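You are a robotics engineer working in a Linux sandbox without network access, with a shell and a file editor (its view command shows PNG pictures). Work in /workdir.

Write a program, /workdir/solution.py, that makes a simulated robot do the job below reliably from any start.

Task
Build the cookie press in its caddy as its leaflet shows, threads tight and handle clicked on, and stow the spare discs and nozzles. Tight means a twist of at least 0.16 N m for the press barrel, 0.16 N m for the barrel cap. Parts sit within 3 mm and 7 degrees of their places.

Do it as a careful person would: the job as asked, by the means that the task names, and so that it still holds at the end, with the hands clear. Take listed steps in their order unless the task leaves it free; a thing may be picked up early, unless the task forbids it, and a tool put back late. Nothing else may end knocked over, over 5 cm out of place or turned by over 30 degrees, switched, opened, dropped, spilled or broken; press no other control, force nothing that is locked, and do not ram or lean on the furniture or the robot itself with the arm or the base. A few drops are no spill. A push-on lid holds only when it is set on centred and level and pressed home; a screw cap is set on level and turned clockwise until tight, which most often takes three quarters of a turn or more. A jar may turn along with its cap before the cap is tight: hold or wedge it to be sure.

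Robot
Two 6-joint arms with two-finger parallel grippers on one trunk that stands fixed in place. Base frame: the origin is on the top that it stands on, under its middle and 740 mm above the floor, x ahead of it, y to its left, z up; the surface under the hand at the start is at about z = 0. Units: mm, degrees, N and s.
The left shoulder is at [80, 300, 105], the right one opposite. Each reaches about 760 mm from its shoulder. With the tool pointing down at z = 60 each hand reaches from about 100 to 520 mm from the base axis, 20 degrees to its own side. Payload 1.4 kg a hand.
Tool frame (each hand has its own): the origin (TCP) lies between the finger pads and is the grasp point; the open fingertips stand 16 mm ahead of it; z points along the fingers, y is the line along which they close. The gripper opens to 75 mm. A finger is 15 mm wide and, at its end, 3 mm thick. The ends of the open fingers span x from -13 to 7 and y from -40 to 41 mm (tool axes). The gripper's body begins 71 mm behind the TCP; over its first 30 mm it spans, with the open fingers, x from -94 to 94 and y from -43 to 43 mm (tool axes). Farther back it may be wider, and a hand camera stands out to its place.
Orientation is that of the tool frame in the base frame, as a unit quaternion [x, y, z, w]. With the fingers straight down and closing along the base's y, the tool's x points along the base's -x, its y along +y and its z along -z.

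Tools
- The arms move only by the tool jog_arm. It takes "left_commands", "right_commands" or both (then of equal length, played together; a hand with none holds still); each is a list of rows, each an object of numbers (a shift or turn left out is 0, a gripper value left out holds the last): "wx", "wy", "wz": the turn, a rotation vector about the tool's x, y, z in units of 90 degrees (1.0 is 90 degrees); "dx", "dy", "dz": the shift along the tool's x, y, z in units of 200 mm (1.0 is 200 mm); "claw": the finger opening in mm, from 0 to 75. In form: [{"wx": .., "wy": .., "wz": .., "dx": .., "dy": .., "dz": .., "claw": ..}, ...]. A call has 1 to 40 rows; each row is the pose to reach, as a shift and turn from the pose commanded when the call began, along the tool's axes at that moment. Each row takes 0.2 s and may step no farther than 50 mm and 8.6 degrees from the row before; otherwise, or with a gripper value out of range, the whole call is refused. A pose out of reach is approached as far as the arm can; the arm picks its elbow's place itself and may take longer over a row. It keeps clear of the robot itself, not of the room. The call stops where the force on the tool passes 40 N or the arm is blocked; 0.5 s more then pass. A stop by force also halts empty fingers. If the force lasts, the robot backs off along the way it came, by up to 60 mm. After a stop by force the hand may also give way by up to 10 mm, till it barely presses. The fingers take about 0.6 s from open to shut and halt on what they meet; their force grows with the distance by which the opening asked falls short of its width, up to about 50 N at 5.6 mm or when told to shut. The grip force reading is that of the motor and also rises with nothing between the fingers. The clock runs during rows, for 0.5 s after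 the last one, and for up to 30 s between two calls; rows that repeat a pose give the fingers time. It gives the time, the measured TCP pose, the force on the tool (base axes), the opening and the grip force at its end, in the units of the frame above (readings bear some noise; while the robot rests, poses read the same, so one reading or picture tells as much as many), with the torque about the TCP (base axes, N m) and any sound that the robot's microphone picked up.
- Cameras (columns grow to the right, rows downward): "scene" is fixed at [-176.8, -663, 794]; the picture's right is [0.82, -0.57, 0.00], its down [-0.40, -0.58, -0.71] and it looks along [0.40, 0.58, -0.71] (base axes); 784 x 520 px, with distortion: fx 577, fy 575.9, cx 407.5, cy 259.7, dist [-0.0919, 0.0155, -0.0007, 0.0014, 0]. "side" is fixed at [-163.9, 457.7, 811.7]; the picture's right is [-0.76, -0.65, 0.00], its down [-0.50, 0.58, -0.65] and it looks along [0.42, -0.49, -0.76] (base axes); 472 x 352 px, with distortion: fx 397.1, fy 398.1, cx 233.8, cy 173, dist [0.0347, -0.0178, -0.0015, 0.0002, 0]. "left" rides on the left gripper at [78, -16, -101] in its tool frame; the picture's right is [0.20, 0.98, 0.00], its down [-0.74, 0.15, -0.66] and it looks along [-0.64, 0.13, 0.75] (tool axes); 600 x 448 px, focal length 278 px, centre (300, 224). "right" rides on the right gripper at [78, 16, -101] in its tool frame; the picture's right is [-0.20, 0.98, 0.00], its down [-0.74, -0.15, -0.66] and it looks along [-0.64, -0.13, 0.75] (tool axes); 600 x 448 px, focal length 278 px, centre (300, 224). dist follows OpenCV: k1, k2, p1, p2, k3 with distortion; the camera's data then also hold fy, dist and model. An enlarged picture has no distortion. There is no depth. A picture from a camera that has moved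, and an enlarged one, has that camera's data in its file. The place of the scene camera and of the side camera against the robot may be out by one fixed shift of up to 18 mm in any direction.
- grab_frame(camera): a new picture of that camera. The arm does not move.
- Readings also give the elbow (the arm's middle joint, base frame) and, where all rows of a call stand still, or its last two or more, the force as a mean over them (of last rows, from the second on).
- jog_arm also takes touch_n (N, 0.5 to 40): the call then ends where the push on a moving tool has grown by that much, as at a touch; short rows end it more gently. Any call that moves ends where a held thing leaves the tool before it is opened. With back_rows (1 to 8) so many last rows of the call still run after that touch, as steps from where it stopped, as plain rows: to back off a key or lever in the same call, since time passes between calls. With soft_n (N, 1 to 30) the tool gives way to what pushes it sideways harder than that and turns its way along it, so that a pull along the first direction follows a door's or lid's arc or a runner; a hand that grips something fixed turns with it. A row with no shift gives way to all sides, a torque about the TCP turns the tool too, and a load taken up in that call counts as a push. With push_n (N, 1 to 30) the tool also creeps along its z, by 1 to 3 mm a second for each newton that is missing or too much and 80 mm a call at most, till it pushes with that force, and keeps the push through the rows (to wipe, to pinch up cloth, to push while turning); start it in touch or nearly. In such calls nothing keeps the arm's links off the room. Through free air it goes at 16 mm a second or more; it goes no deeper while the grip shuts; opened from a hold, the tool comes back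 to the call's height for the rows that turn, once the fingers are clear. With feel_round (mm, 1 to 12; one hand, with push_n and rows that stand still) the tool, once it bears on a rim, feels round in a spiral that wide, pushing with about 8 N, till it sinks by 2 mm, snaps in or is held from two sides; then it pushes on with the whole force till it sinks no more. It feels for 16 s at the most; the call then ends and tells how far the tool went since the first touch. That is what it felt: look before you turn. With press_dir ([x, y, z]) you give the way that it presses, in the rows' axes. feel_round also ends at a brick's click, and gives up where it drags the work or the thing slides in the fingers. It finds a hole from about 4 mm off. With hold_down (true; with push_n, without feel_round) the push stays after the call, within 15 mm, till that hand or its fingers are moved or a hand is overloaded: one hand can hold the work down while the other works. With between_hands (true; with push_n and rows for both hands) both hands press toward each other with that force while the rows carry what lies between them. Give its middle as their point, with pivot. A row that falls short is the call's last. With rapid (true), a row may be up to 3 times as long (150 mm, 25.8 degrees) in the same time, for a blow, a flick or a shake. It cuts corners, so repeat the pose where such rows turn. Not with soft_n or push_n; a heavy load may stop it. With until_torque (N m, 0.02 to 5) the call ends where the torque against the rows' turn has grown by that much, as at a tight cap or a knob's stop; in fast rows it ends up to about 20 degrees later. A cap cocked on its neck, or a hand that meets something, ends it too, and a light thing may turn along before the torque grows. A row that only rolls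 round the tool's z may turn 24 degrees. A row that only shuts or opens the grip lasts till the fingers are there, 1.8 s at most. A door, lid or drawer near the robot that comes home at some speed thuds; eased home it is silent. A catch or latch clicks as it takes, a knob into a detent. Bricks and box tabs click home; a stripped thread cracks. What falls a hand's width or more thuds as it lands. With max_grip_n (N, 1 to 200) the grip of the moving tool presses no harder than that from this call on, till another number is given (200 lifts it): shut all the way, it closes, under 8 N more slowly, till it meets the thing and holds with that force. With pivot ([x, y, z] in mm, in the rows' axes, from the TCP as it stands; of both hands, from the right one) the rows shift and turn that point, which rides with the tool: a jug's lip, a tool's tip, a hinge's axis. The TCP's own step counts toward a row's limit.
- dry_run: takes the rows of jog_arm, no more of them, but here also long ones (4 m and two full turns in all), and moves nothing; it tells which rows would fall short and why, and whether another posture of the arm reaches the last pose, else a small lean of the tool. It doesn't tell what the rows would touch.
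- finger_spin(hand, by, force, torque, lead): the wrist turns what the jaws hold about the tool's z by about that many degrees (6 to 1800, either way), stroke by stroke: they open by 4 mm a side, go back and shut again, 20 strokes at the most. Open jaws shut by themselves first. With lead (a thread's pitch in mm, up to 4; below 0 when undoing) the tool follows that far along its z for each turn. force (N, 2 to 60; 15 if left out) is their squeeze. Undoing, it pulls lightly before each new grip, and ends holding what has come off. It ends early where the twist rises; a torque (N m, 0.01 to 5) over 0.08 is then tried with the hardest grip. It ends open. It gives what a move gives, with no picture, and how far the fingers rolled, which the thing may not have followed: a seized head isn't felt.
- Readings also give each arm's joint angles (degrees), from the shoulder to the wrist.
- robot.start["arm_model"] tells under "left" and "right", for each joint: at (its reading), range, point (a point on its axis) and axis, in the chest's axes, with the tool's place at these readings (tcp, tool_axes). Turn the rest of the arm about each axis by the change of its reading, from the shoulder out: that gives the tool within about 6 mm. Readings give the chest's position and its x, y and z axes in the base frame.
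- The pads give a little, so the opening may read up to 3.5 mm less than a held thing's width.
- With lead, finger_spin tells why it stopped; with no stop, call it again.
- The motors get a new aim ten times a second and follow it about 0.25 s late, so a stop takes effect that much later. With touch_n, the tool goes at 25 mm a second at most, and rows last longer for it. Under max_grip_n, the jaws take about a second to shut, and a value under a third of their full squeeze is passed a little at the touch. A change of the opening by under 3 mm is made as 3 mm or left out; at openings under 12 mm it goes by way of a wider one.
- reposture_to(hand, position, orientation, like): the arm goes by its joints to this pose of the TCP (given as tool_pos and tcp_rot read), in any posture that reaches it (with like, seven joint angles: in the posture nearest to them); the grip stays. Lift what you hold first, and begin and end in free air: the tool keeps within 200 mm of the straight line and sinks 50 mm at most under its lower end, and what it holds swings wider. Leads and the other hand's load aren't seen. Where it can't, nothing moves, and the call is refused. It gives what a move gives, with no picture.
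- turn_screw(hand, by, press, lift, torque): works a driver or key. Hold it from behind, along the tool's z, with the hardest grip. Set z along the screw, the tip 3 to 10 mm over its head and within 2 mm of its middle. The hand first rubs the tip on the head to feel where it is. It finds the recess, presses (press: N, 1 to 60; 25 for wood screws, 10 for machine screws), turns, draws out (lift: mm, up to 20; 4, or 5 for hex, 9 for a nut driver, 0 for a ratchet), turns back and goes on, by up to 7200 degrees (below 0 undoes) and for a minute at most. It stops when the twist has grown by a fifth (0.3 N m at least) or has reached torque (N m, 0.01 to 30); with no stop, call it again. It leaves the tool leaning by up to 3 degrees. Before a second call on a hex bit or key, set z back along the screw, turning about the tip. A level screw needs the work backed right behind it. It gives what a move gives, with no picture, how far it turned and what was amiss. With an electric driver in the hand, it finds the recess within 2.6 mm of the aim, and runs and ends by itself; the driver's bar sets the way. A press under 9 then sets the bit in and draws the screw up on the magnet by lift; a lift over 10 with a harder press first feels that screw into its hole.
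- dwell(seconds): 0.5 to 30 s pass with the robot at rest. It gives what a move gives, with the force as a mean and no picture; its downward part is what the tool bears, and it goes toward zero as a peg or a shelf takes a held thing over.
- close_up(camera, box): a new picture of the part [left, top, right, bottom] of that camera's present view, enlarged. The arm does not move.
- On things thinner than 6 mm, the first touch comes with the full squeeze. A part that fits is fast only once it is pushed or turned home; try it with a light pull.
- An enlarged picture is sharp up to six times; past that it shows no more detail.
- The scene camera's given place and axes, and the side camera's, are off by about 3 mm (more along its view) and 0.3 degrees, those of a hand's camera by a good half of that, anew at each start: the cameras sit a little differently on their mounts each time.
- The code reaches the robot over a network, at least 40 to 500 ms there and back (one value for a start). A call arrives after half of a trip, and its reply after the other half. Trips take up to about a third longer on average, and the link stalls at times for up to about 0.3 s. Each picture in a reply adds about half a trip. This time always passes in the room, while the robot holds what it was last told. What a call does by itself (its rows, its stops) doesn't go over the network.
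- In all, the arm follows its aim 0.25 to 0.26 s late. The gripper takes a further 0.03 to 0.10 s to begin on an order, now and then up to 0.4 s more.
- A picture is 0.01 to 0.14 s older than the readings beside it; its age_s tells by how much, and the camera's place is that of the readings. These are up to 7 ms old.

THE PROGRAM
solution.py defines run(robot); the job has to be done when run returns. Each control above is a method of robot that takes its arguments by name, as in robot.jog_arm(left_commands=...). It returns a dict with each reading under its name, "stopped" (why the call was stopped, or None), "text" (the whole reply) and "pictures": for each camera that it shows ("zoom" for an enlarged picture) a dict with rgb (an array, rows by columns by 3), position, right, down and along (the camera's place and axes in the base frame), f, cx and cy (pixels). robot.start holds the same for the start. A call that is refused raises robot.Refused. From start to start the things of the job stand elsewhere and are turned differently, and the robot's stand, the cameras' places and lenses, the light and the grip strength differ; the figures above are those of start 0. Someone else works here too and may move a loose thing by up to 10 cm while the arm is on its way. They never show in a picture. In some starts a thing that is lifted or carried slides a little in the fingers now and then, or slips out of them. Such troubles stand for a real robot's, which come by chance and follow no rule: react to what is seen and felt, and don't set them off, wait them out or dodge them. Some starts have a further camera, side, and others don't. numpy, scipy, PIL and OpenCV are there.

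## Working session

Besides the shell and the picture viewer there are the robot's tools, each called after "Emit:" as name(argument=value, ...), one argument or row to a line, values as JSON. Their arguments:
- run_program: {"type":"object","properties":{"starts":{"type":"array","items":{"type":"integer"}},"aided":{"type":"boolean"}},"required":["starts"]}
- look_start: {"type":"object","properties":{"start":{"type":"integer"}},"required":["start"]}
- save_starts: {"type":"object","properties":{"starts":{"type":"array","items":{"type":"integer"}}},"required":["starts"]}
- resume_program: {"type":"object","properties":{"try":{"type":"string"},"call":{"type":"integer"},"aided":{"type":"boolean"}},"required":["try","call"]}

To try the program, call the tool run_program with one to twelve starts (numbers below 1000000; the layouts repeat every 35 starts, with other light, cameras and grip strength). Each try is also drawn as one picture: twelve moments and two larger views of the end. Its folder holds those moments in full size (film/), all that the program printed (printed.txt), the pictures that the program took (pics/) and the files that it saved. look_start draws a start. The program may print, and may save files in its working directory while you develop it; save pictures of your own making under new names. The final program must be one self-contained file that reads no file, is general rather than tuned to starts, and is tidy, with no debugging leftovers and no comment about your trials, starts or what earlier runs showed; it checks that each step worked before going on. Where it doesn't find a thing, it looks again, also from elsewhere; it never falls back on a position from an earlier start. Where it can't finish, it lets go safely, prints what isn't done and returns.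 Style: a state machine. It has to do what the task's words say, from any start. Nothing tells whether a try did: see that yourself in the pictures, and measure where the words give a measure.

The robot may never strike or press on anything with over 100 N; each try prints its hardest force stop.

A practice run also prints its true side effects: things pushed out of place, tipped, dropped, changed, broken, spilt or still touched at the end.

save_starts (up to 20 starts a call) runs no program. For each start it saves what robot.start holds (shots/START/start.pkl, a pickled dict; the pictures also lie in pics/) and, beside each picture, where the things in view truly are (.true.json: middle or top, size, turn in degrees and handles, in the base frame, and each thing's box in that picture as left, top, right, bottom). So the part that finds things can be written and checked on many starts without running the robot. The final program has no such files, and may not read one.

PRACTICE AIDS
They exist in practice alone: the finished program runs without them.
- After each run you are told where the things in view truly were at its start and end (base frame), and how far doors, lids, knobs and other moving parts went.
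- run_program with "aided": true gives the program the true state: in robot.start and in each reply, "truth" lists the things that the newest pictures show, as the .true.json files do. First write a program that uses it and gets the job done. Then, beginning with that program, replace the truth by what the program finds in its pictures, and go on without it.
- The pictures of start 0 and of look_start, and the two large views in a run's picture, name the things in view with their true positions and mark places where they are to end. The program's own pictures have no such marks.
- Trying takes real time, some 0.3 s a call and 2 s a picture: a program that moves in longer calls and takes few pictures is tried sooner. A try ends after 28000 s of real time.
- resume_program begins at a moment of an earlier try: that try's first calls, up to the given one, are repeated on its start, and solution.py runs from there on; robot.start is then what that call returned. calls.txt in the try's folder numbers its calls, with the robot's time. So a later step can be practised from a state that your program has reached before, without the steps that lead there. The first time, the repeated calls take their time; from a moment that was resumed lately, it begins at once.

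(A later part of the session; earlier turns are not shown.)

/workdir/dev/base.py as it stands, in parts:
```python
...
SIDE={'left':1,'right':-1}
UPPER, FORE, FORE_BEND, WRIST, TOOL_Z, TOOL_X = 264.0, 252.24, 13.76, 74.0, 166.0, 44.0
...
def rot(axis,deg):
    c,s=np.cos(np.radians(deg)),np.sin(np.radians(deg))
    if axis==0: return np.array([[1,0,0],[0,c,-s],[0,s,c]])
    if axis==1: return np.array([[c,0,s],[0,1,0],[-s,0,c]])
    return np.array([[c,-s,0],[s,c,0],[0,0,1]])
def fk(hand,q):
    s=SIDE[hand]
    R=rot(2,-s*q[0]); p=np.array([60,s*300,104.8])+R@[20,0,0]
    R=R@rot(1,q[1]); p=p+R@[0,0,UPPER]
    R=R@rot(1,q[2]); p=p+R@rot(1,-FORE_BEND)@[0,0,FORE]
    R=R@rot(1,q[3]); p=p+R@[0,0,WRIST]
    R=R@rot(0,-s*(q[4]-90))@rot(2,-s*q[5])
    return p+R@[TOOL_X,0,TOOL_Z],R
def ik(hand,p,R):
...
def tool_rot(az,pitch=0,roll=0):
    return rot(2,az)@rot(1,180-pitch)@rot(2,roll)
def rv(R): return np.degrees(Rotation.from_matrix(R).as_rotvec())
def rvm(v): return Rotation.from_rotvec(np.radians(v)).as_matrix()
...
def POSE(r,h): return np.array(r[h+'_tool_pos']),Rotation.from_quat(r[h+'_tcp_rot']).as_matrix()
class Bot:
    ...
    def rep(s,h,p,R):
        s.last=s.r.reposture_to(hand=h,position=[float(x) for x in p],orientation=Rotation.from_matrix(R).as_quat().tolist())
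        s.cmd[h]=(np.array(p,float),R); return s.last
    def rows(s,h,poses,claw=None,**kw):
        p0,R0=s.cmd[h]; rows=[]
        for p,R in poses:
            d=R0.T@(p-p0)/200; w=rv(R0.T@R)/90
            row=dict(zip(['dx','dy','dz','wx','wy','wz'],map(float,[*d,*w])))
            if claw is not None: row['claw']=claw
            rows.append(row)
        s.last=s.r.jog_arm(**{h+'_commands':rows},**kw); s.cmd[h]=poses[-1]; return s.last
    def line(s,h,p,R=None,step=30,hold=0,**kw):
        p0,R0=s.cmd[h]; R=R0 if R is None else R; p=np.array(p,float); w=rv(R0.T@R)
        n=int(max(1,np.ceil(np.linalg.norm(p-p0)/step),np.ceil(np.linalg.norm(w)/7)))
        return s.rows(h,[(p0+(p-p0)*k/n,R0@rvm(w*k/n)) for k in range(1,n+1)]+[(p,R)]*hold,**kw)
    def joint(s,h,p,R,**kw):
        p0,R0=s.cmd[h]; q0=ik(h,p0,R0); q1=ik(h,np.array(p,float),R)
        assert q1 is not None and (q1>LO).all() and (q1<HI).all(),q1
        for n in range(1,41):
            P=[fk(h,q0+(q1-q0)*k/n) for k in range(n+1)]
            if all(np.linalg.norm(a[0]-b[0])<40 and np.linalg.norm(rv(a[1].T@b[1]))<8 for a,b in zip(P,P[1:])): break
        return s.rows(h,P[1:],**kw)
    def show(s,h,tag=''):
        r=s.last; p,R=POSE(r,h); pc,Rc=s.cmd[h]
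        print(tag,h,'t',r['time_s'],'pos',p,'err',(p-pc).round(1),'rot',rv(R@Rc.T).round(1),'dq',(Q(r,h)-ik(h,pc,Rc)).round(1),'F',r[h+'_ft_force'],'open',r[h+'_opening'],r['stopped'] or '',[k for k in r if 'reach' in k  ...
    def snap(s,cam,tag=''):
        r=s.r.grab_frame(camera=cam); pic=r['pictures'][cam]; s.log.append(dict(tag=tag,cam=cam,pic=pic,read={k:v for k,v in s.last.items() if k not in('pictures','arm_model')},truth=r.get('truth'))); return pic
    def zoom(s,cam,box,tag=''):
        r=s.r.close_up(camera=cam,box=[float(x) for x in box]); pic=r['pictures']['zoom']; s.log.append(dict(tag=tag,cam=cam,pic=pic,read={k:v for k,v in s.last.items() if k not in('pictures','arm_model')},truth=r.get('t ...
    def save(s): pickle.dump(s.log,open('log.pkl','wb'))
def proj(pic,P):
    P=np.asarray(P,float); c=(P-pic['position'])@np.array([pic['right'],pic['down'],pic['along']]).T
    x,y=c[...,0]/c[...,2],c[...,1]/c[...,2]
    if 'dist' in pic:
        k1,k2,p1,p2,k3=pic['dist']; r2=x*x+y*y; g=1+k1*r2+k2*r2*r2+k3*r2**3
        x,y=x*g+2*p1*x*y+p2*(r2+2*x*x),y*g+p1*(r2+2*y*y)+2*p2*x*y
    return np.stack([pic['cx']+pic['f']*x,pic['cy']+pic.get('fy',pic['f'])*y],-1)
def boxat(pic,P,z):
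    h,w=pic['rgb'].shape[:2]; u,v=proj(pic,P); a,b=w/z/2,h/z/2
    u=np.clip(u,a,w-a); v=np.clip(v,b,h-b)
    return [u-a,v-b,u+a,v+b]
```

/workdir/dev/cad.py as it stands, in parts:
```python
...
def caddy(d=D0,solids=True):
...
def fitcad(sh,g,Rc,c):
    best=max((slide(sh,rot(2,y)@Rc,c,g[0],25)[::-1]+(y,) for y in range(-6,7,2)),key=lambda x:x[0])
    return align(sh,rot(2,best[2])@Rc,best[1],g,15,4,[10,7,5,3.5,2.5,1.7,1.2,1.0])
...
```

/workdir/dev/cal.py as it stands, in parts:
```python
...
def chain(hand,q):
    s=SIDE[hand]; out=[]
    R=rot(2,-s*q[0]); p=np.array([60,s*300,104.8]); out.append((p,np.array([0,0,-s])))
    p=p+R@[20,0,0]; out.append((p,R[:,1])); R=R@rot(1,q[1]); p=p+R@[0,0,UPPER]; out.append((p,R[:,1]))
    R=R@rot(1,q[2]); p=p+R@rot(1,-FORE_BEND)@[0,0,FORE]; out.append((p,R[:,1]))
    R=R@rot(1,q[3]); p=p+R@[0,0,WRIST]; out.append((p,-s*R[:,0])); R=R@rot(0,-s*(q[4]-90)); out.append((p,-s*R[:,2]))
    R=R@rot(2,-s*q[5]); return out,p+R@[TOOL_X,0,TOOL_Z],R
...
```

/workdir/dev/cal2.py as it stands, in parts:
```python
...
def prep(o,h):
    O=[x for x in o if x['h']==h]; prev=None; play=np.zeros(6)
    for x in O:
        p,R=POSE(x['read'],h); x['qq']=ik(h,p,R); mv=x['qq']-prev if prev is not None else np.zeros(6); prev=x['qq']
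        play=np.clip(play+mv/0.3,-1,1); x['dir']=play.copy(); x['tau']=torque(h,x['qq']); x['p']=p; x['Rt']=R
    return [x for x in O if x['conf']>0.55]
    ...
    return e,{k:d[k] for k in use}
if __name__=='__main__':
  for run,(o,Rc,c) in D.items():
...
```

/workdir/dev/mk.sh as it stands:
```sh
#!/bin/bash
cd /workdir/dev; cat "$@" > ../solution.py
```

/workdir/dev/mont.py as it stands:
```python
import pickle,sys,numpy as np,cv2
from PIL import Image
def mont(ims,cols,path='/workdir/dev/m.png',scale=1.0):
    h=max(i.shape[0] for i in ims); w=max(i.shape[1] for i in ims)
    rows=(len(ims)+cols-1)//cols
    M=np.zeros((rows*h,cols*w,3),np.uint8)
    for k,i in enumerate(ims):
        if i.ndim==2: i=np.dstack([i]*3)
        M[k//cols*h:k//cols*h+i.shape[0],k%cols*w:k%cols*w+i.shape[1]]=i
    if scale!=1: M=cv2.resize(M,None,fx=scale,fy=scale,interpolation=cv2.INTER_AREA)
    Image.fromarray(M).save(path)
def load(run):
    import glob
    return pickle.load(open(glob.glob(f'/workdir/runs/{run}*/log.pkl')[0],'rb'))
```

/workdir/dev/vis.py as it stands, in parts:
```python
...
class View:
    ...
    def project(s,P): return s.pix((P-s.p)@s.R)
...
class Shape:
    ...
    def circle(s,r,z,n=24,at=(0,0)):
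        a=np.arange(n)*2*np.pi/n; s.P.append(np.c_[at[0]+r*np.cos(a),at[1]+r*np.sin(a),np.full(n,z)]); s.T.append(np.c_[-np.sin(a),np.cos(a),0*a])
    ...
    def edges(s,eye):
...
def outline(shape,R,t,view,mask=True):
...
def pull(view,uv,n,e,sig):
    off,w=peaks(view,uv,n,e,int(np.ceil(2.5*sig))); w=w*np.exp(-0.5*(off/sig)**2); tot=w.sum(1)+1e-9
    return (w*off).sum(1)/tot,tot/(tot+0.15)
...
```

```bash
cd /workdir/dev; cat > dims.py <<'E'
from vis import *
def refine(build,d0,obs,schedule,sig_t=10,sig_r=3,sig_d=1.5,fixed=()):
    "obs: list of [views,R,t]"
    d=dict(d0); names=[k for k in d if k not in fixed]; nd=len(names); W0=np.diag(np.r_[1/np.broadcast_to(sig_t,3),1/np.radians(np.broadcast_to(sig_r,3))])**2
    base=[(o[1],o[2]) for o in obs]
    for sig in schedule:
        sh=build(d); var=[build({**d,k:d[k]+0.01},False) for k in names]
        A=np.eye(nd)/sig_d**2; bb=-A@np.array([d[k]-d0[k] for k in names]); keep=[]; cs=[]
        for o,(R0,t0) in zip(obs,base):
            views,R,t=o; H=np.zeros((6+nd,6+nd)); g=np.zeros(6+nd); H[:6,:6]=W0; g[:6]=-W0@np.r_[t-t0,np.radians(rv(R@R0.T))]
            for v in views:
                P,n,e,ok=outline(sh,R,t,v,False); P,n,e=P[ok],n[ok],e[ok]
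                if not len(P): continue
                Aw=P@R.T; uv=v.project(Aw+t); off,w=pull(v,uv,n,e,sig); cs.append(w.mean())
                Jt=np.stack([((v.project(Aw+t+0.1*x)-uv)*n).sum(1)*10 for x in np.eye(3)],1)
                Jd=np.stack([((v.project(s.edges((v.p-t)@R)[0][ok]@R.T+t)-uv)*n).sum(1)*100 for s in var],1)
                J=np.c_[Jt,np.cross(Aw,Jt),Jd]; w=w/(0.5*sig)**2; H+=J.T@(J*w[:,None]); g+=J.T@(w*off)
            K=np.linalg.solve(H[:6,:6],np.c_[H[:6,6:],g[:6]]); A+=H[6:,6:]-H[6:,:6]@K[:,:-1]; bb+=g[6:]-H[6:,:6]@K[:,-1]; keep.append(K)
        x=np.linalg.solve(A,bb)
        for k,dx in zip(names,x): d[k]+=dx
        for o,K in zip(obs,keep):
            y=K[:,-1]-K[:,:-1]@x; o[2]=o[2]+y[:3]; o[1]=rvm(np.degrees(y[3:]))@o[1]
    print({k:round(float(v),2) for k,v in d.items()},np.mean(cs).round(3)); return d
if __name__=='__main__':
    from cad import *
    D=pickle.load(open('pnp.pkl','rb')); obs=[]
    for run in D:
        L=load(run)
        for l,x in list(zip(L,D[run][0]))[::3]:
            if x['conf']>0.65: obs.append([[View(l['pic'])],x['R'],x['t']])
    L={l['tag']:l for l in load('006')}; sh=caddy()
    for g in [['cadA','cadC'],['cA1','cB1'],['cA2','cB2','cC2']]:
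        V=[View(L[k]['pic']) for k in g]; obs.append([V,*fitcad(sh,V,rot(2,-109),np.array([308,-163,0.]))[:2]])
    d=refine(caddy,D0,obs,[1.5,1.2,1,1,1,1,1,1]);d=refine(caddy,d,obs[-3:],[2,1.5,1.2,1,1,1,1,1,1])
E
time python3 dims.py
```

```text
{'sx0': -118.66, 'sx1': -64.36, 'sy': 22.28, 'sl': 23.31, 'sw': 5.64, 'il': 20.29, 'iw': 2.25, 'iz': 26.88, 'b': 14.23, 'sb': 14.62, 'so': 1.38, 'po': 0.58, 'hx': 0.0, 'hy': -0.64, 'ho': 31.39, 'hi': 26.8, 'hz': 22.91, 'hiz': 20.61, 'px0': 66.44, 'px1': 114.73, 'py': 23.34, 'pr': 7.44, 'pt': 5.5, 'pz': 28.0, 'pc': 25.88} 0.749
{'sx0': -118.23, 'sx1': -64.2, 'sy': 22.04, 'sl': 23.3, 'sw': 5.47, 'il': 20.14, 'iw': 2.33, 'iz': 26.53, 'b': 13.99, 'sb': 14.09, 'so': 2.12, 'po': 1.03, 'hx': -0.07, 'hy': 0.15, 'ho': 31.11, 'hi': 26.39, 'hz': 22.92, 'hiz': 20.89, 'px0': 66.04, 'px1': 114.12, 'py': 23.05, 'pr': 7.39, 'pt': 5.5, 'pz': 28.0, 'pc': 25.91} 0.765
real	0m21.550s
user	0m20.200s
sys	0m1.369s
```

```bash
cd /workdir/dev; cat > cal3.py <<'E'
from cal2 import *
def skew(a): return np.array([[0,-a[2],a[1]],[a[2],0,-a[0]],[-a[1],a[0],0]])
def frames(hand,q):
    s=SIDE[hand]; out=[]; p=np.array([60,s*300,0.]); out.append((p,np.eye(3)))
    R=rot(2,-s*q[0]); p=np.array([60,s*300,104.8])+R@[20,0,0]; out.append((p,R))
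    R=R@rot(1,q[1]); p=p+R@[0,0,UPPER]; out.append((p,R))
    R=R@rot(1,q[2]); p=p+R@rot(1,-FORE_BEND)@[0,0,FORE]; out.append((p,R))
    R=R@rot(1,q[3]); p=p+R@[0,0,WRIST]; out.append((p,R)); R=R@rot(0,-s*(q[4]-90)); out.append((p,R))
    R=R@rot(2,-s*q[5]); out.append((p+R@[TOOL_X,0,TOOL_Z],R)); return out
def cols(x,h,c):
    J,_,_=chain(h,x['qq']); F=frames(h,x['qq']); C={}
    tw=lambda p,a: np.r_[np.radians(np.cross(a,c-p)),a]
    j=[tw(*k) for k in J]
    for i in range(6):
        C[f'off{i+1}']=(j[i],3); C[f'back{i+1}']=(j[i]*x['dir'][i],.3); C[f'scale{i+1}']=(j[i]*(x['qq'][i]-[45,0,100,60,90,0][i])/100,2)
    for i in range(1,5): C[f'comp{i+1}']=(j[i]*x['tau'][i],1); C[f'gs{i+1}']=(j[i]*np.tanh(x['tau'][i]/0.05),.3)
    for k,(p,R) in enumerate(F):
        for a in range(3):
            C[f'T{k}{"xyz"[a]}']=(np.r_[R[:,a],0,0,0],2); C[f'R{k}{"xyz"[a]}']=(tw(p,R[:,a]),1)
    C['cadx']=(np.eye(6)[0],.5);C['cady']=(np.eye(6)[1],.5);C['cadw']=(np.eye(6)[5],.4)
    return C
def data(run,h):
    o,Rc,c=D[run]; O=prep(o,h); rows=[]
    for x in O:
        rows.append((cols(x,h,c),np.r_[c-x['t'],rv(Rc@x['R'].T)],x))
    return rows
def solve(rows,names,nl=True):
    A=np.array([[r[0][k][0] for k in names] for r in rows]).transpose(0,2,1); y=np.array([r[1] for r in rows]); s=np.array([rows[0][0][k][1] for k in names])
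    W=np.tile(1/np.array([.4,.4,.4,.12,.12,.12]),(len(y),1)); W0=W.copy()
    for it in range(5):
        Aw=(A*W[...,None]).reshape(-1,len(names)); z=np.linalg.solve(Aw.T@Aw+np.diag(1/s**2),Aw.T@(y*W).ravel()); e=y-A@z; W=W0/np.sqrt(1+((e*W0)**2).mean(1,keepdims=True)/4)
    return z,e,np.log1p(((e*W0)**2).mean(1)/4).sum()
if __name__=='__main__':
    sets=[(run,h,data(run,h)) for run in D for h in SIDE]; allk=list(sets[0][2][0][0])
    names=['cadx','cady','cadw']+[f'off{i}' for i in range(1,7)]
    for it in range(12):
        sc=sorted((sum(solve(r,names+[k])[2] for _,_,r in sets),k) for k in allk if k not in names); names.append(sc[0][1])
        Z=[solve(r,names) for _,_,r in sets]; print([(round(a),k) for a,k in sc[:3]],np.array([z[0][-1] for z in Z]),np.median(np.abs(np.vstack([z[1] for z in Z])),0)*1.48)
    for i,k in enumerate(names): print(k,np.array([z[0][i] for z in Z]))
E
time python3 cal3.py
```

```text
[(223, 'R0y'), (282, 'T5y'), (284, 'R0x')] [-1.46 -1.53 -1.36 -1.27 -1.39 -0.64] [1.12 1.37 0.94 0.18 0.28 0.22]
[(191, 'T6x'), (194, 'comp4'), (198, 'T5z')] [ 2.2   0.53 -0.    3.43  5.13  1.99] [1.28 1.02 0.65 0.18 0.28 0.2 ]
[(171, 'R6z'), (171, 'T6y'), (172, 'comp4')] [ 3.55 -0.75  1.13 -2.91  3.39 -3.99] [1.   0.84 0.58 0.18 0.27 0.22]
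[(157, 'T5z'), (157, 'T6z'), (157, 'back1')] [-3.51  1.38 -0.56  0.89 -4.12  3.88] [0.95 0.8  0.51 0.16 0.27 0.21]
[(141, 'back1'), (149, 'comp5'), (149, 'R0x')] [-0.09 -0.1  -0.1  -0.09 -0.13 -0.13] [0.63 0.61 0.52 0.16 0.26 0.17]
[(130, 'comp5'), (131, 'gs5'), (131, 'scale5')] [0.8  1.34 0.84 0.81 1.2  1.79] [0.67 0.59 0.5  0.14 0.2  0.15]
[(115, 'comp4'), (122, 'scale4'), (123, 'gs4')] [0.13 0.37 0.3  0.61 0.44 0.93] [0.52 0.5  0.51 0.13 0.2  0.16]
[(107, 'comp2'), (108, 'scale2'), (109, 'T1x')] [0.08 0.11 0.04 0.05 0.02 0.01] [0.55 0.51 0.46 0.12 0.19 0.15]
[(102, 'T0x'), (103, 'T0y'), (103, 'R3x')] [-9.35 -3.52  1.33  5.86  2.78  9.09] [0.52 0.48 0.42 0.12 0.19 0.14]
[(99, 'R3x'), (100, 'T5y'), (100, 'R6x')] [ 0.26  0.02  0.19 -0.23  0.19 -0.32] [0.54 0.47 0.46 0.11 0.18 0.15]
[(96, 'T5y'), (97, 'R6x'), (97, 'gs5')] [-0.12  2.52 -0.17  0.74 -0.15  1.73] [0.53 0.43 0.44 0.11 0.18 0.15]
[(94, 'R6x'), (94, 'gs5'), (94, 'gs4')] [ 0.2   0.08  0.01 -0.12  0.03 -0.42] [0.54 0.46 0.46 0.11 0.18 0.16]
cadx [-0.55 -0.21  0.09  0.36  0.19  0.53]
cady [ 0.9   0.13 -0.24  0.27 -0.16  0.23]
cadw [-0.43 -1.03  0.32  0.52 -0.1   1.32]
off1 [-0.22  0.06  0.36 -0.28 -0.88 -1.57]
off2 [0.55 0.07 0.79 0.46 0.65 0.56]
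off3 [-0.34  0.12  0.02  0.32  0.26 -0.5 ]
off4 [-2.25 -1.71 -0.1   1.51  0.67  4.09]
off5 [-0.57 -0.13  1.23  1.49 -1.53  0.3 ]
off6 [ 1.5  -1.86 -0.25  4.62  1.35  3.51]
R0y [-1.43 -1.45 -1.45 -1.53 -1.39 -0.89]
T6x [ 0.11 -0.01 -0.56  3.04  3.16  1.86]
R6z [ 1.67 -0.32 -0.21 -1.55  2.97 -1.97]
T5z [-2.43  3.76  0.68  2.28 -2.07  5.62]
back1 [-0.09 -0.1  -0.1  -0.07 -0.12 -0.12]
comp5 [1.19 1.78 1.25 1.61 1.66 3.03]
comp4 [0.29 0.56 0.4  0.61 0.53 0.84]
comp2 [0.05 0.08 0.04 0.05 0.04 0.04]
T0x [-8.85 -3.39  1.49  5.73  3.02  8.49]
R3x [ 0.19 -0.12  0.19 -0.24  0.18 -0.29]
T5y [-0.81  2.2  -0.2   1.16 -0.26  3.82]
R6x [ 0.2   0.08  0.01 -0.12  0.03 -0.42]
real	0m3.537s
user	0m3.678s
sys	0m0.056s
```

```bash
cd /workdir/dev
cat > t.py <<'E'
from cal2 import *
for run in D:
  for h in SIDE:
    O=prep(D[run][0],h); E=np.array([x['qq']-x['cmd'] for x in O]); Dr=np.array([x['dir'] for x in O]); big=np.array([x['tag']=='cal' for x in O])
    print(run,h,'mean',E[big].mean(0),'lag',(E*Dr)[big].mean(0),'sd',E[big].std(0))
O=prep(D['007_start4'][0],'right')
for a,b in zip(O,O[1:]):
    if b['tag']=='small': print('cmd',b['cmd']-a['cmd'],'moved',b['qq']-a['qq'],'err',b['qq']-b['cmd'],b['p']-fk('right',b['cmd'])[0])
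E
python3 t.py
```

```text
007_start3 left mean [-0.02 -0.11  0.19 -0.1  -0.06 -0.02] lag [-0.21 -0.25 -0.27 -0.13 -0.19 -0.14] sd [0.34 0.39 0.51 0.33 0.39 0.3 ]
007_start3 right mean [  1.85  -5.23   5.67  -0.33  -1.42 -14.07] lag [ 2.94 -4.54  0.59  1.36  1.68  7.83] sd [11.21 10.23 12.28  9.85  7.58 23.44]
007_start4 left mean [-0.04  0.01  0.06 -0.06 -0.01 -0.04] lag [-0.13 -0.22 -0.22 -0.16 -0.21 -0.15] sd [0.25 0.32 0.4  0.28 0.26 0.24]
007_start4 right mean [ 3.82 -6.71  6.61  2.87  1.09 -0.46] lag [ 2.93 -3.55  2.06 -1.05 -0.26  5.31] sd [14.24 10.72 11.92  7.75  6.21 16.26]
007_start12 left mean [ 0.01 -0.03  0.05 -0.05 -0.02 -0.06] lag [-0.12 -0.26 -0.24 -0.18 -0.16 -0.1 ] sd [0.21 0.32 0.36 0.3  0.27 0.23]
007_start12 right mean [ 1.2  -1.35  1.7   0.71  0.38  1.2 ] lag [ 1.06 -1.37  1.44  0.14  0.22  1.11] sd [6.1  5.74 7.6  3.42 2.85 7.5 ]
cmd [-0.26  0.7  -0.79  0.07 -0.1  -0.24] moved [-0.26  0.65 -0.61 -0.16 -0.03 -0.14] err [ 0.14 -0.32  0.37 -0.29  0.05 -0.26] [-0.58 -0.09 -0.27]
cmd [ 1.02 -0.06  0.79 -0.66  0.41  0.93] moved [0.73 0.03 0.03 0.02 0.32 0.81] err [-0.15 -0.22 -0.39  0.38 -0.04 -0.39] [ 0.48 -0.84  2.75]
cmd [ 0.31 -0.33  0.08  0.43  0.01  0.36] moved [-0.15 -0.18 -0.02  0.42  0.07  0.14] err [ 0.11  0.39 -0.06 -0.29  0.16 -0.08] [ 0.57  1.67 -1.15]
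cmd [-1.29  0.42  0.36 -1.54 -0.03 -1.49] moved [-1.22 -0.01  0.27 -1.19 -0.07 -1.35] err [ 0.17 -0.04 -0.16  0.07  0.12  0.06] [-0.23  0.61  0.93]
cmd [ 1.31  0.49 -0.4   0.35  0.6   1.24] moved [ 1.07  0.06 -0.06  0.21  0.68  1.18] err [-0.28 -0.08  0.22 -0.41 -0.13 -0.51] [ 1.11 -0.48 -0.45]
cmd [-0.83 -0.17  0.64 -0.76 -0.38 -0.79] moved [-0.71 -0.08  0.31 -0.31 -0.12 -0.58] err [-0.16  0.01 -0.12  0.04  0.12 -0.3 ] [ 0.95 -0.8   0.66]
cmd [-0.43  0.09  0.52 -1.    0.04 -0.57] moved [ 0.04  0.07  0.78 -0.91  0.14  0.14] err [-4.25 -1.64 -1.18  0.06 -4.62 -9.52] [ 6.65 -7.01  6.13]
cmd [ 0.06 -0.01  0.28 -0.22 -0.01  0.08] moved [-0.12 -0.02  0.42 -0.22  0.   -0.06] err [-4.42 -1.66 -1.04  0.06 -4.61 -9.66] [ 7.47 -7.88  5.59]
cmd [ 1.19 -0.48  2.13 -1.21  0.21  1.25] moved [ 0.24  0.26 -0.34  0.31 -0.01  0.81] err [ 23.76 -38.2   42.39  -4.54   2.3   -5.88] [ -94.55 -168.12   -4.74]
cmd [-0.92  1.25 -3.78  2.19 -0.16 -0.97] moved [-0.91  1.   -2.48  0.94  0.04 -0.93] err [ 23.77 -38.45  43.68  -5.79   2.51  -5.85] [ -98.74 -165.14   -5.51]
cmd [ 0.05  0.65 -0.36 -0.27  0.01  0.05] moved [ 0.53  0.5  -0.01 -0.38  0.12  0.3 ] err [-12.96 -20.44  17.89  -2.52  -3.68 -27.85] [ -14.06 -106.13   -1.26]
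cmd [-0.78 -0.09 -0.12 -0.05 -0.17 -0.8 ] moved [-0.83  0.6  -0.23 -0.28 -0.15 -0.91] err [-13.01 -19.75  17.77  -2.76  -3.66 -27.95] [ -13.97 -105.4    -2.93]
```

```bash
cd /workdir; cat > dev/e4.py <<'E'
def run(robot):
    np.set_printoptions(suppress=True,linewidth=200,precision=2)
    b=Bot(robot); rng=np.random.default_rng(1); h='left'
    b.rep(h,[390,297,140],tool_rot(0,10))
    def e(tag,p,R):
        m,Rm=POSE(b.last,h); print(tag,b.last['time_s'],'err',m-p,'dq',ik(h,m,Rm)-ik(h,*b.cmd[h]))
    p=np.array([300,60,100.]);R=tool_rot(-45,10)
    b.joint(h,p,R); e('move',p,R)
    for i in range(4): b.last=robot.dwell(seconds=0.5 if i<3 else 3); e('dwell',p,R)
    for i in range(3): b.rows(h,[(p,R)]); e('same',p,R)
    for k in range(3):
        p=p+rng.normal(0,15,3)*[1,1,.3]; b.line(h,p,R); e('new',p,R)
        for i in range(5):
            m,Rm=POSE(b.last,h); b.line(h,b.cmd[h][0]+(p-m)*0.8,R); e('  corr',p,R)
    for hold in (0,2,4):
      for step in (10,3):
        b.line(h,p+[0,0,20],R,hold=hold); b.line(h,p,R,step=step,hold=hold); e('down %d %d'%(hold,step),p,R)
    b.rep(h,p+[3,0,0],R); e('rep',p+[3,0,0],R)
    b.rep(h,p,R); e('rep',p,R)
    b.rep(h,p+[0,1,0],R); e('rep',p+[0,1,0],R)
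    p=np.array([200,200,30.]);R=tool_rot(-35,0); b.joint(h,p+[0,0,60],R,claw=0); b.line(h,p,R)
    b.line(h,p-[0,0,25],R,step=3,touch_n=3); e('touch',p,R); print(b.last['text'])
    m,Rm=POSE(b.last,h)
    b.cmd[h]=(m,R); b.line(h,m+[0,0,20],R); e('up',m+[0,0,20],R)
    b.rep(h,p,R); b.rows(h,[(p,R)]*8,push_n=5); e('push',p,R); print(b.last['text'])
    m,Rm=POSE(b.last,h)
    b.cmd[h]=(m,R); b.line(h,m+[0,0,20],R); e('up',m+[0,0,20],R)
    b.rep(h,p,R)
    for dz in (10,15,20,25,30,35): b.line(h,p-[0,0,dz],R,hold=2); e('press%d'%dz,p,R); print(b.last['left_ft_force'],b.last.get('left_mean force'))
    b.line(h,p+[0,0,40],R)
    for o in (75,50,25,0):
        b.rows(h,[b.cmd[h]]*3,claw=o); print(b.last['left_opening'],b.last['left_gripper_force']); b.snap(h,'open%d'%o)
    b.save()
E
dev/mk.sh base.py e4.py
```

```text
(no output)
```

Emit:
run_program(
  starts=[4],
)

```text
start 4: the program ran to its end; ended at 72 s after 65 calls; force stops 0; side effects: none; picture: runs/008_start4/film.png
truly, at the start (base frame, mm): cookie press caddy middle [294.0, 6.0, 14.0], turned -87.0 degrees; six-sided foot ring middle [140.0, 41.0, 14.0], turned -119.0 degrees; red pattern disc middle [350.0, 259.0, 18.0], turned -90.0 degrees; green pattern disc middle [445.0, 227.0, 26.0], turned -90.0 degrees; blue pattern disc middle [399.0, 287.0, 26.0], turned -90.0 degrees; yellow pattern disc middle [400.0, 227.0, 26.0], turned -90.0 degrees; purple pattern disc middle [444.0, 287.0, 26.0], turned -90.0 degrees; plunger middle [412.0, -255.0, 80.0], turned 55.0 degrees; icing nozzle middle [200.0, 396.0, 20.0], turned -176.0 degrees; icing nozzle middle [346.0, 360.0, 20.0], turned -57.0 degrees; icing nozzle middle [401.0, 116.0, 20.0], turned -39.0 degrees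; icing nozzle middle [380.0, -35.0, 20.0], turned -82.0 degrees; press barrel middle [446.0, -160.0, 25.0], turned 179.0 degrees; barrel cap middle [173.0, -106.0, 9.0], turned 86.0 degrees; plunger handle middle [172.0, -227.0, 14.0], turned -172.0 degrees; disc drainer middle [395.0, 259.0, 10.0], turned -90.0 degrees
truly, at the end (base frame, mm): cookie press caddy middle [294.0, 6.0, 14.0], turned -87.0 degrees; six-sided foot ring middle [140.0, 41.0, 14.0], turned -119.0 degrees; red pattern disc middle [350.0, 259.0, 18.0], turned -90.0 degrees; green pattern disc middle [445.0, 227.0, 26.0], turned -90.0 degrees; blue pattern disc middle [399.0, 287.0, 26.0], turned -90.0 degrees; yellow pattern disc middle [400.0, 227.0, 26.0], turned -90.0 degrees; purple pattern disc middle [444.0, 287.0, 26.0], turned -90.0 degrees; plunger middle [412.0, -255.0, 80.0], turned 55.0 degrees; icing nozzle middle [200.0, 396.0, 20.0], turned -176.0 degrees; icing nozzle middle [346.0, 360.0, 20.0], turned -57.0 degrees; icing nozzle middle [401.0, 116.0, 20.0], turned -39.0 degrees; icing nozzle middle [380.0, -35.0, 20.0], turned -82.0 degrees; press barrel middle [446.0, -160.0, 25.0], turned 179.0 degrees; barrel cap middle [173.0, -106.0, 9.0], turned 86.0 degrees; plunger handle middle [172.0, -227.0, 14.0], turned -172.0 degrees; disc drainer middle [395.0, 259.0, 10.0], turned -90.0 degrees
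 0.0
left_gripper_force: 40.1
left_joint angles: [35.8, -6.7, 0.0, 136.4, 50.3, 90.0, 0.5]
left_elbow: [51.0, 306.0, 367.1]
right_tool_pos: [307.1, -297.0, 125.0]
right_tcp_rot: [-0.003, 1.0, 0.003, -0.009]
right_ft_force: [0.1, 0.4, -0.4]
right_torque: [0.0, 0.0, 0.0]
right_opening: 74.9
right_gripper_force: 0.0
right_joint angles: [0.5, 5.0, 0.0, 99.5, 76.4, 89.6, 0.0]
right_elbow: [102.9, -300.1, 367.8]
left joints allow a turn about the tool's z of: [130.0, -130.0]
chest position: [0.1, 0.0, 105.0]
chest axes: [[1.0, 0.0, 0.0], [0.0, 1.0, 0.0], [0.0, 0.0, 1.0]]
stopped in row 7 (left hand): the force on the tool changed by as much as was asked; the commanded pose now lies on the row's line, as far along as the tool got
up 53.0 err [ 0.3  1.  -2.6] dq [-0.26  0.27  0.43 -0.59 -0.04 -0.42]
push 56.0 err [  0.4  -1.1 -13.9] dq [ 0.18  1.41  2.21 -3.88 -0.04  0.01]
time_s: 56.0
left_tool_pos: [200.4, 198.9, 16.1]
left_tcp_rot: [0.302, 0.953, -0.001, 0.002]
left_ft_force: [-0.1, 0.0, 6.4]
left_mean force: [0.09, -0.37, 3.64]
left_torque: [0.01, 0.03, 0.0]
left_opening: 0.0
left_gripper_force: 39.6
left_joint angles: [35.6, -6.7, 0.0, 136.5, 50.0, 90.0, 0.4]
left_elbow: [51.0, 305.9, 367.0]
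right_tool_pos: [307.1, -297.0, 125.0]
right_tcp_rot: [-0.003, 1.0, 0.003, -0.009]
right_ft_force: [-0.5, 0.4, 0.4]
right_mean force: [0.01, 0.09, 0.05]
right_torque: [0.02, 0.02, -0.01]
right_opening: 74.9
right_gripper_force: 0.1
right_joint angles: [0.5, 5.0, 0.0, 99.5, 76.4, 89.6, 0.0]
right_elbow: [102.9, -300.1, 367.8]
left joints allow a turn about the tool's z of: [130.0, -130.0]
chest position: [0.1, 0.0, 105.0]
chest axes: [[1.0, 0.0, 0.0], [0.0, 1.0, 0.0], [0.0, 0.0, 1.0]]
up 56.8 err [-2.4  2.3 -7.3] dq [-0.09  0.29  1.61 -1.54  0.   -0.26]
press10 58.8 err [ 0.  -0.6 -9.2] dq [ 0.11 -0.27 -0.02  0.03 -0.04  0.05]
[-0.1, -0.2, 0.6] [0.01, 0.11, 1.15]
press15 60.0 err [ -0.5  -0.3 -13.5] dq [ 0.2  -0.34 -0.11  0.34  0.04  0.04]
[-0.8, -0.4, 1.7] [-0.02, -0.02, 1.94]
press20 61.2 err [ -0.2   0.  -13.8] dq [ 0.06 -0.88 -0.83  1.61  0.04  0.04]
[-0.6, -2.7, 6.9] [-0.8, -1.22, 7.1]
press25 62.4 err [ -0.2  -0.1 -13.9] dq [ 0.08 -1.48 -1.57  2.94  0.04  0.06]
[0.2, -1.6, 10.9] [0.11, -1.47, 11.44]
press30 63.6 err [ -0.3  -0.4 -14.4] dq [ 0.19 -2.06 -2.23  4.18  0.04  0.03]
[-0.7, 0.5, 17.5] [-0.08, -0.85, 17.51]
press35 64.8 err [ -0.3  -0.5 -14.6] dq [ 0.22 -2.71 -2.92  5.52  0.04  0.05]
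[-1.4, 0.1, 22.5] [-0.19, -0.79, 23.06]
74.9 0.2
50.0 0.1
24.8 0.1
0.0 43.8
```

```bash
cd /workdir; grep -v "^right\|^chest\|elbow" runs/008_start4/printed.txt | cut -c1-220 | head -64
```

```text
move 3.0 err [-0.4 -0.5  2.7] dq [-0.03 -0.17 -0.39  0.4  -0.25  0.15]
dwell 4.0 err [-0.8 -0.4  1.8] dq [ 0.05 -0.2  -0.15  0.23 -0.13  0.22]
dwell 5.1 err [-0.8 -0.4  1.8] dq [ 0.05 -0.2  -0.15  0.23 -0.13  0.22]
dwell 6.2 err [-0.9 -0.3  1.8] dq [ 0.04 -0.13 -0.25  0.36 -0.19  0.11]
dwell 9.8 err [-0.9 -0.3  1.6] dq [ 0.04 -0.13 -0.2   0.32 -0.19  0.11]
same 10.6 err [-0.9 -0.3  1.6] dq [ 0.04 -0.13 -0.2   0.32 -0.19  0.11]
same 11.4 err [-0.9 -0.3  1.6] dq [ 0.04 -0.13 -0.2   0.32 -0.19  0.11]
same 12.2 err [-0.9 -0.3  1.6] dq [ 0.04 -0.13 -0.2   0.32 -0.19  0.11]
new 13.1 err [-0.38 -0.02 -2.39] dq [ 0.08  0.52 -0.11  0.17  0.09  0.12]
  corr 13.8 err [-0.58  0.18 -2.09] dq [0.07 0.63 0.12 0.04 0.01 0.12]
  corr 14.7 err [ 0.42 -0.12  1.01] dq [ 0.06  0.53 -0.07  0.13  0.1   0.25]
  corr 15.4 err [ 0.22 -0.22  1.51] dq [ 0.1   0.46 -0.28  0.3   0.13  0.14]
  corr 16.3 err [ 0.12 -0.12  0.61] dq [ 0.13  0.62 -0.55  0.56  0.2   0.17]
  corr 17.1 err [-0.18 -0.12  0.21] dq [ 0.14  0.46 -0.38  0.39  0.14  0.17]
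new 17.9 err [ 0.66  0.9  -1.6 ] dq [-0.2   0.4  -0.1   0.14 -0.03 -0.15]
  corr 18.6 err [-0.04  0.3  -1.5 ] dq [-0.19  0.37  0.2  -0.14 -0.03 -0.14]
  corr 19.4 err [-0.34  0.2  -1.4 ] dq [-0.18  0.41  0.41 -0.28 -0.08 -0.27]
  corr 20.2 err [ 0.76 -0.7   0.7 ] dq [-0.19  0.3   0.3  -0.42 -0.05 -0.13]
  corr 21.1 err [ 0.56 -0.8   0.7 ] dq [-0.14  0.46 -0.   -0.28 -0.06 -0.24]
  corr 21.9 err [ 0.36 -0.3   0.7 ] dq [-0.17  0.51 -0.2  -0.14 -0.05 -0.11]
new 22.7 err [ 0.62 -0.12 -1.34] dq [-0.07  0.54 -0.3   0.19 -0.01 -0.01]
  corr 23.5 err [ 0.52 -0.22 -0.84] dq [-0.09  0.64 -0.28  0.07 -0.01 -0.04]
  corr 24.3 err [ 0.12 -0.52 -0.44] dq [-0.01  0.62 -0.19 -0.1   0.04  0.04]
  corr 25.1 err [ 0.32 -0.22 -0.04] dq [-0.07  0.54 -0.12 -0.24 -0.02  0.09]
  corr 25.9 err [ 0.32 -0.22 -0.04] dq [-0.08  0.61 -0.19 -0.24 -0.02  0.08]
  corr 26.7 err [-0.08  0.18  1.16] dq [-0.07  0.43 -0.26 -0.1   0.02  0.09]
down 0 10 28.5 err [-0.28  0.28  0.46] dq [ 0.01 -0.03 -0.07  0.17  0.02  0.01]
down 0 3 31.3 err [-0.58  0.28  1.06] dq [ 0.04 -0.09 -0.14  0.3   0.02  0.05]
down 2 10 33.9 err [-0.48 -0.02  0.96] dq [ 0.06 -0.02 -0.2   0.29  0.04  0.21]
down 2 3 37.5 err [ 0.22 -0.12  1.26] dq [-0.05 -0.04 -0.25  0.21 -0.04  0.11]
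down 4 10 40.9 err [-0.88  0.68 -0.54] dq [ 0.   -0.06  0.19  0.05 -0.02  0.06]
down 4 3 45.3 err [ 0.32 -0.12  1.36] dq [-0.07 -0.02 -0.29  0.23 -0.05  0.1 ]
rep 46.1 err [-1.38  0.38  0.76] dq [ 0.14 -0.32  0.18  0.1   0.09  0.29]
rep 46.9 err [0.72 0.18 0.86] dq [-0.08  0.04 -0.24  0.16  0.04 -0.08]
rep 47.7 err [ 0.52 -0.42 -0.14] dq [ 0.03  0.35 -0.36  0.23  0.09  0.07]
touch 52.2 err [ -0.8  -0.8 -13.3] dq [ 0.35 -1.45 -1.73  3.18  0.    0.08]
time_s: 52.2
left_tool_pos: [199.2, 199.2, 16.7]
left_tcp_rot: [0.303, 0.953, 0.0, 0.0]
left_ft_force: [-0.3, -0.1, -0.6]
left_torque: [-0.01, -0.04, -0.01]
left_opening: 0.0
left_gripper_force: 40.1
left_joint angles: [35.8, -6.7, 0.0, 136.4, 50.3, 90.0, 0.5]
left joints allow a turn about the tool's z of: [130.0, -130.0]
stopped in row 7 (left hand): the force on the tool changed by as much as was asked; the commanded pose now lies on the row's line, as far along as the tool got
up 53.0 err [ 0.3  1.  -2.6] dq [-0.26  0.27  0.43 -0.59 -0.04 -0.42]
push 56.0 err [  0.4  -1.1 -13.9] dq [ 0.18  1.41  2.21 -3.88 -0.04  0.01]
time_s: 56.0
left_tool_pos: [200.4, 198.9, 16.1]
left_tcp_rot: [0.302, 0.953, -0.001, 0.002]
left_ft_force: [-0.1, 0.0, 6.4]
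left_mean force: [0.09, -0.37, 3.64]
left_torque: [0.01, 0.03, 0.0]
left_opening: 0.0
left_gripper_force: 39.6
left_joint angles: [35.6, -6.7, 0.0, 136.5, 50.0, 90.0, 0.4]
left joints allow a turn about the tool's z of: [130.0, -130.0]
up 56.8 err [-2.4  2.3 -7.3] dq [-0.09  0.29  1.61 -1.54  0.   -0.26]
press10 58.8 err [ 0.  -0.6 -9.2] dq [ 0.11 -0.27 -0.02  0.03 -0.04  0.05]
[-0.1, -0.2, 0.6] [0.01, 0.11, 1.15]
press15 60.0 err [ -0.5  -0.3 -13.5] dq [ 0.2  -0.34 -0.11  0.34  0.04  0.04]
[-0.8, -0.4, 1.7] [-0.02, -0.02, 1.94]
press20 61.2 err [ -0.2   0.  -13.8] dq [ 0.06 -0.88 -0.83  1.61  0.04  0.04]
```

```bash
cd /workdir
cat > dev/e5.py <<'E'
def run(robot):
    b=Bot(robot)
    for h in SIDE:
        p,R=POSE(robot.start,h); b.rep(h,p+[-10,0,20],tool_rot(0,10)); b.line(h,[330,SIDE[h]*297,270],tool_rot(0,35))
    b.joint('right',[270,-170,300],tool_rot(75,55)); b.show('right')
    for i,(az,o) in enumerate([(0,75),(-90,75),(-90,0),(60,20)]):
        b.joint('left',[270,130,120],tool_rot(az,0),claw=o); b.rows('left',[b.cmd['left']]*3); b.show('left'); pic=b.snap('right','f%d'%i)
        b.zoom('right',boxat(pic,[270,130,170],2.5),'z%d'%i); b.snap('left','own%d'%i)
    b.save()
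E
dev/mk.sh base.py e5.py
```

```text
(no output)
```

Emit:
run_program(
  starts=[12],
)

```text
start 12: the program ran to its end; ended at 33 s after 25 calls; force stops 0; side effects: none; picture: runs/009_start12/film.png
truly, at the start (base frame, mm): cookie press caddy middle [313.0, 37.0, 14.0], turned -88.0 degrees; six-sided foot ring middle [105.0, 23.0, 14.0], turned 115.0 degrees; red pattern disc middle [283.0, 286.0, 18.0], turned -85.0 degrees; green pattern disc middle [380.0, 263.0, 26.0], turned -85.0 degrees; blue pattern disc middle [330.0, 319.0, 26.0], turned -85.0 degrees; yellow pattern disc middle [335.0, 259.0, 26.0], turned -85.0 degrees; purple pattern disc middle [375.0, 323.0, 26.0], turned -85.0 degrees; plunger middle [501.0, -315.0, 80.0], turned -116.0 degrees; icing nozzle middle [516.0, 452.0, 20.0], turned -81.0 degrees; icing nozzle middle [456.0, 257.0, 20.0], turned -173.0 degrees; icing nozzle middle [455.0, 329.0, 20.0], turned 36.0 degrees; icing nozzle middle [193.0, 98.0, 20.0], turned 5.0 degrees; press barrel middle [354.0, -203.0, 25.0], turned 143.0 degrees; barrel cap middle [106.0, -167.0, 9.0], turned 179.0 degrees; plunger handle middle [387.0, -334.0, 14.0], turned 82.0 degrees; disc drainer middle [327.0, 290.0, 10.0], turned -85.0 degrees
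truly, at the end (base frame, mm): cookie press caddy middle [313.0, 37.0, 14.0], turned -88.0 degrees; six-sided foot ring middle [105.0, 23.0, 14.0], turned 115.0 degrees; red pattern disc middle [283.0, 286.0, 18.0], turned -85.0 degrees; green pattern disc middle [380.0, 263.0, 26.0], turned -85.0 degrees; blue pattern disc middle [330.0, 319.0, 26.0], turned -85.0 degrees; yellow pattern disc middle [335.0, 259.0, 26.0], turned -85.0 degrees; purple pattern disc middle [375.0, 323.0, 26.0], turned -85.0 degrees; plunger middle [501.0, -315.0, 80.0], turned -116.0 degrees; icing nozzle middle [516.0, 452.0, 20.0], turned -81.0 degrees; icing nozzle middle [456.0, 257.0, 20.0], turned -173.0 degrees; icing nozzle middle [455.0, 329.0, 20.0], turned 36.0 degrees; icing nozzle middle [193.0, 98.0, 20.0], turned 5.0 degrees; press barrel middle [354.0, -203.0, 25.0], turned 143.0 degrees; barrel cap middle [106.0, -167.0, 9.0], turned 179.0 degrees; plunger handle middle [387.0, -334.0, 14.0], turned 82.0 degrees; disc drainer middle [327.0, 290.0, 10.0], turned -85.0 degrees
 right t 9.2 pos [ 271.4 -170.5  299.9] err [ 1.4 -0.5 -0.1] rot [-0.1 -0.2 -0.3] dq [-0.1 -0.   0.1 -0.4  0.2  0.1] F [-1.2, 0.9, -1.4] open 75.0  []
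 left t 12.8 pos [271.1 129.1 121. ] err [ 1.1 -0.9  1. ] rot [-0.2 -0.5  0.1] dq [ 0.1 -0.2 -0.1 -0.2  0.2  0.1] F [-0.9, 0.1, 0.0] open 75.0  []
 left t 19.0 pos [270.7 129.7 119.3] err [ 0.7 -0.3 -0.7] rot [0.  0.2 0.4] dq [-0.1  0.3 -0.2  0.   0.   0.3] F [1.1, -0.2, 0.7] open 75.0  []
 left t 23.3 pos [271.1 130.2 119.7] err [ 1.1  0.2 -0.3] rot [0.  0.2 0.1] dq [-0.2  0.2 -0.1 -0.1 -0.1 -0.1] F [0.2, 0.5, -0.5] open 0.0  []
 left t 30.9 pos [270.4 129.3 119.6] err [ 0.4 -0.7 -0.4] rot [ 0.1  0.2 -0.4] dq [ 0.1  0.3 -0.3  0.   0.  -0.3] F [0.0, -0.3, 1.2] open 20.0  []
```

```bash
cd /workdir/dev; cat > t.py <<'E'
from mont import *
from base import *
L={l['tag']:l for l in load('009')}
def rect(l,ax,x0,x1,z0,z1,s):
    p,R=POSE(l['read'],'left'); pic=l['pic']
    X,Z=np.meshgrid(np.arange(x0,x1,1/s),np.arange(z0,z1,1/s))
    P=p+X[...,None]*R[:,ax]+Z[...,None]*R[:,2]
    uv=proj(pic,P).astype(np.float32)-0.5
    im=cv2.remap(pic['rgb'],uv[...,0],uv[...,1],cv2.INTER_CUBIC)
    im=(255*(im/255)**0.5).astype(np.uint8)
    for x in range(x0,x1,10):
        for z in range(z0,z1+1,10):
            cv2.circle(im,(int((x-x0)*s),int((z-z0)*s)),2 if x%50==0 and z%50==0 else 0,(255,0,0),-1)
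    print(R.T@(pic['position']-p)); return im
mont([rect(L['f0'],0,-150,150,-300,40,1.6),rect(L['f1'],1,-150,150,-300,40,1.6),rect(L['f3'],0,-150,150,-300,40,1.6),rect(L['z0'],0,-100,60,-140,40,3),rect(L['z1'],1,-80,80,-140,40,3),rect(L['z2'],1,-80,80,-140,40,3)],3)
E
python3 t.py
```

```text
[  48.15613642 -418.59337234 -171.9142378 ]
[-418.14646443  -51.75056501 -174.75858577]
[ 384.79489444 -169.32618473 -175.4545593 ]
[  48.15613642 -418.59337234 -171.9142378 ]
[-418.14646443  -51.75056501 -174.75858577]
[-418.93025776  -49.88526593 -174.36051553]
```

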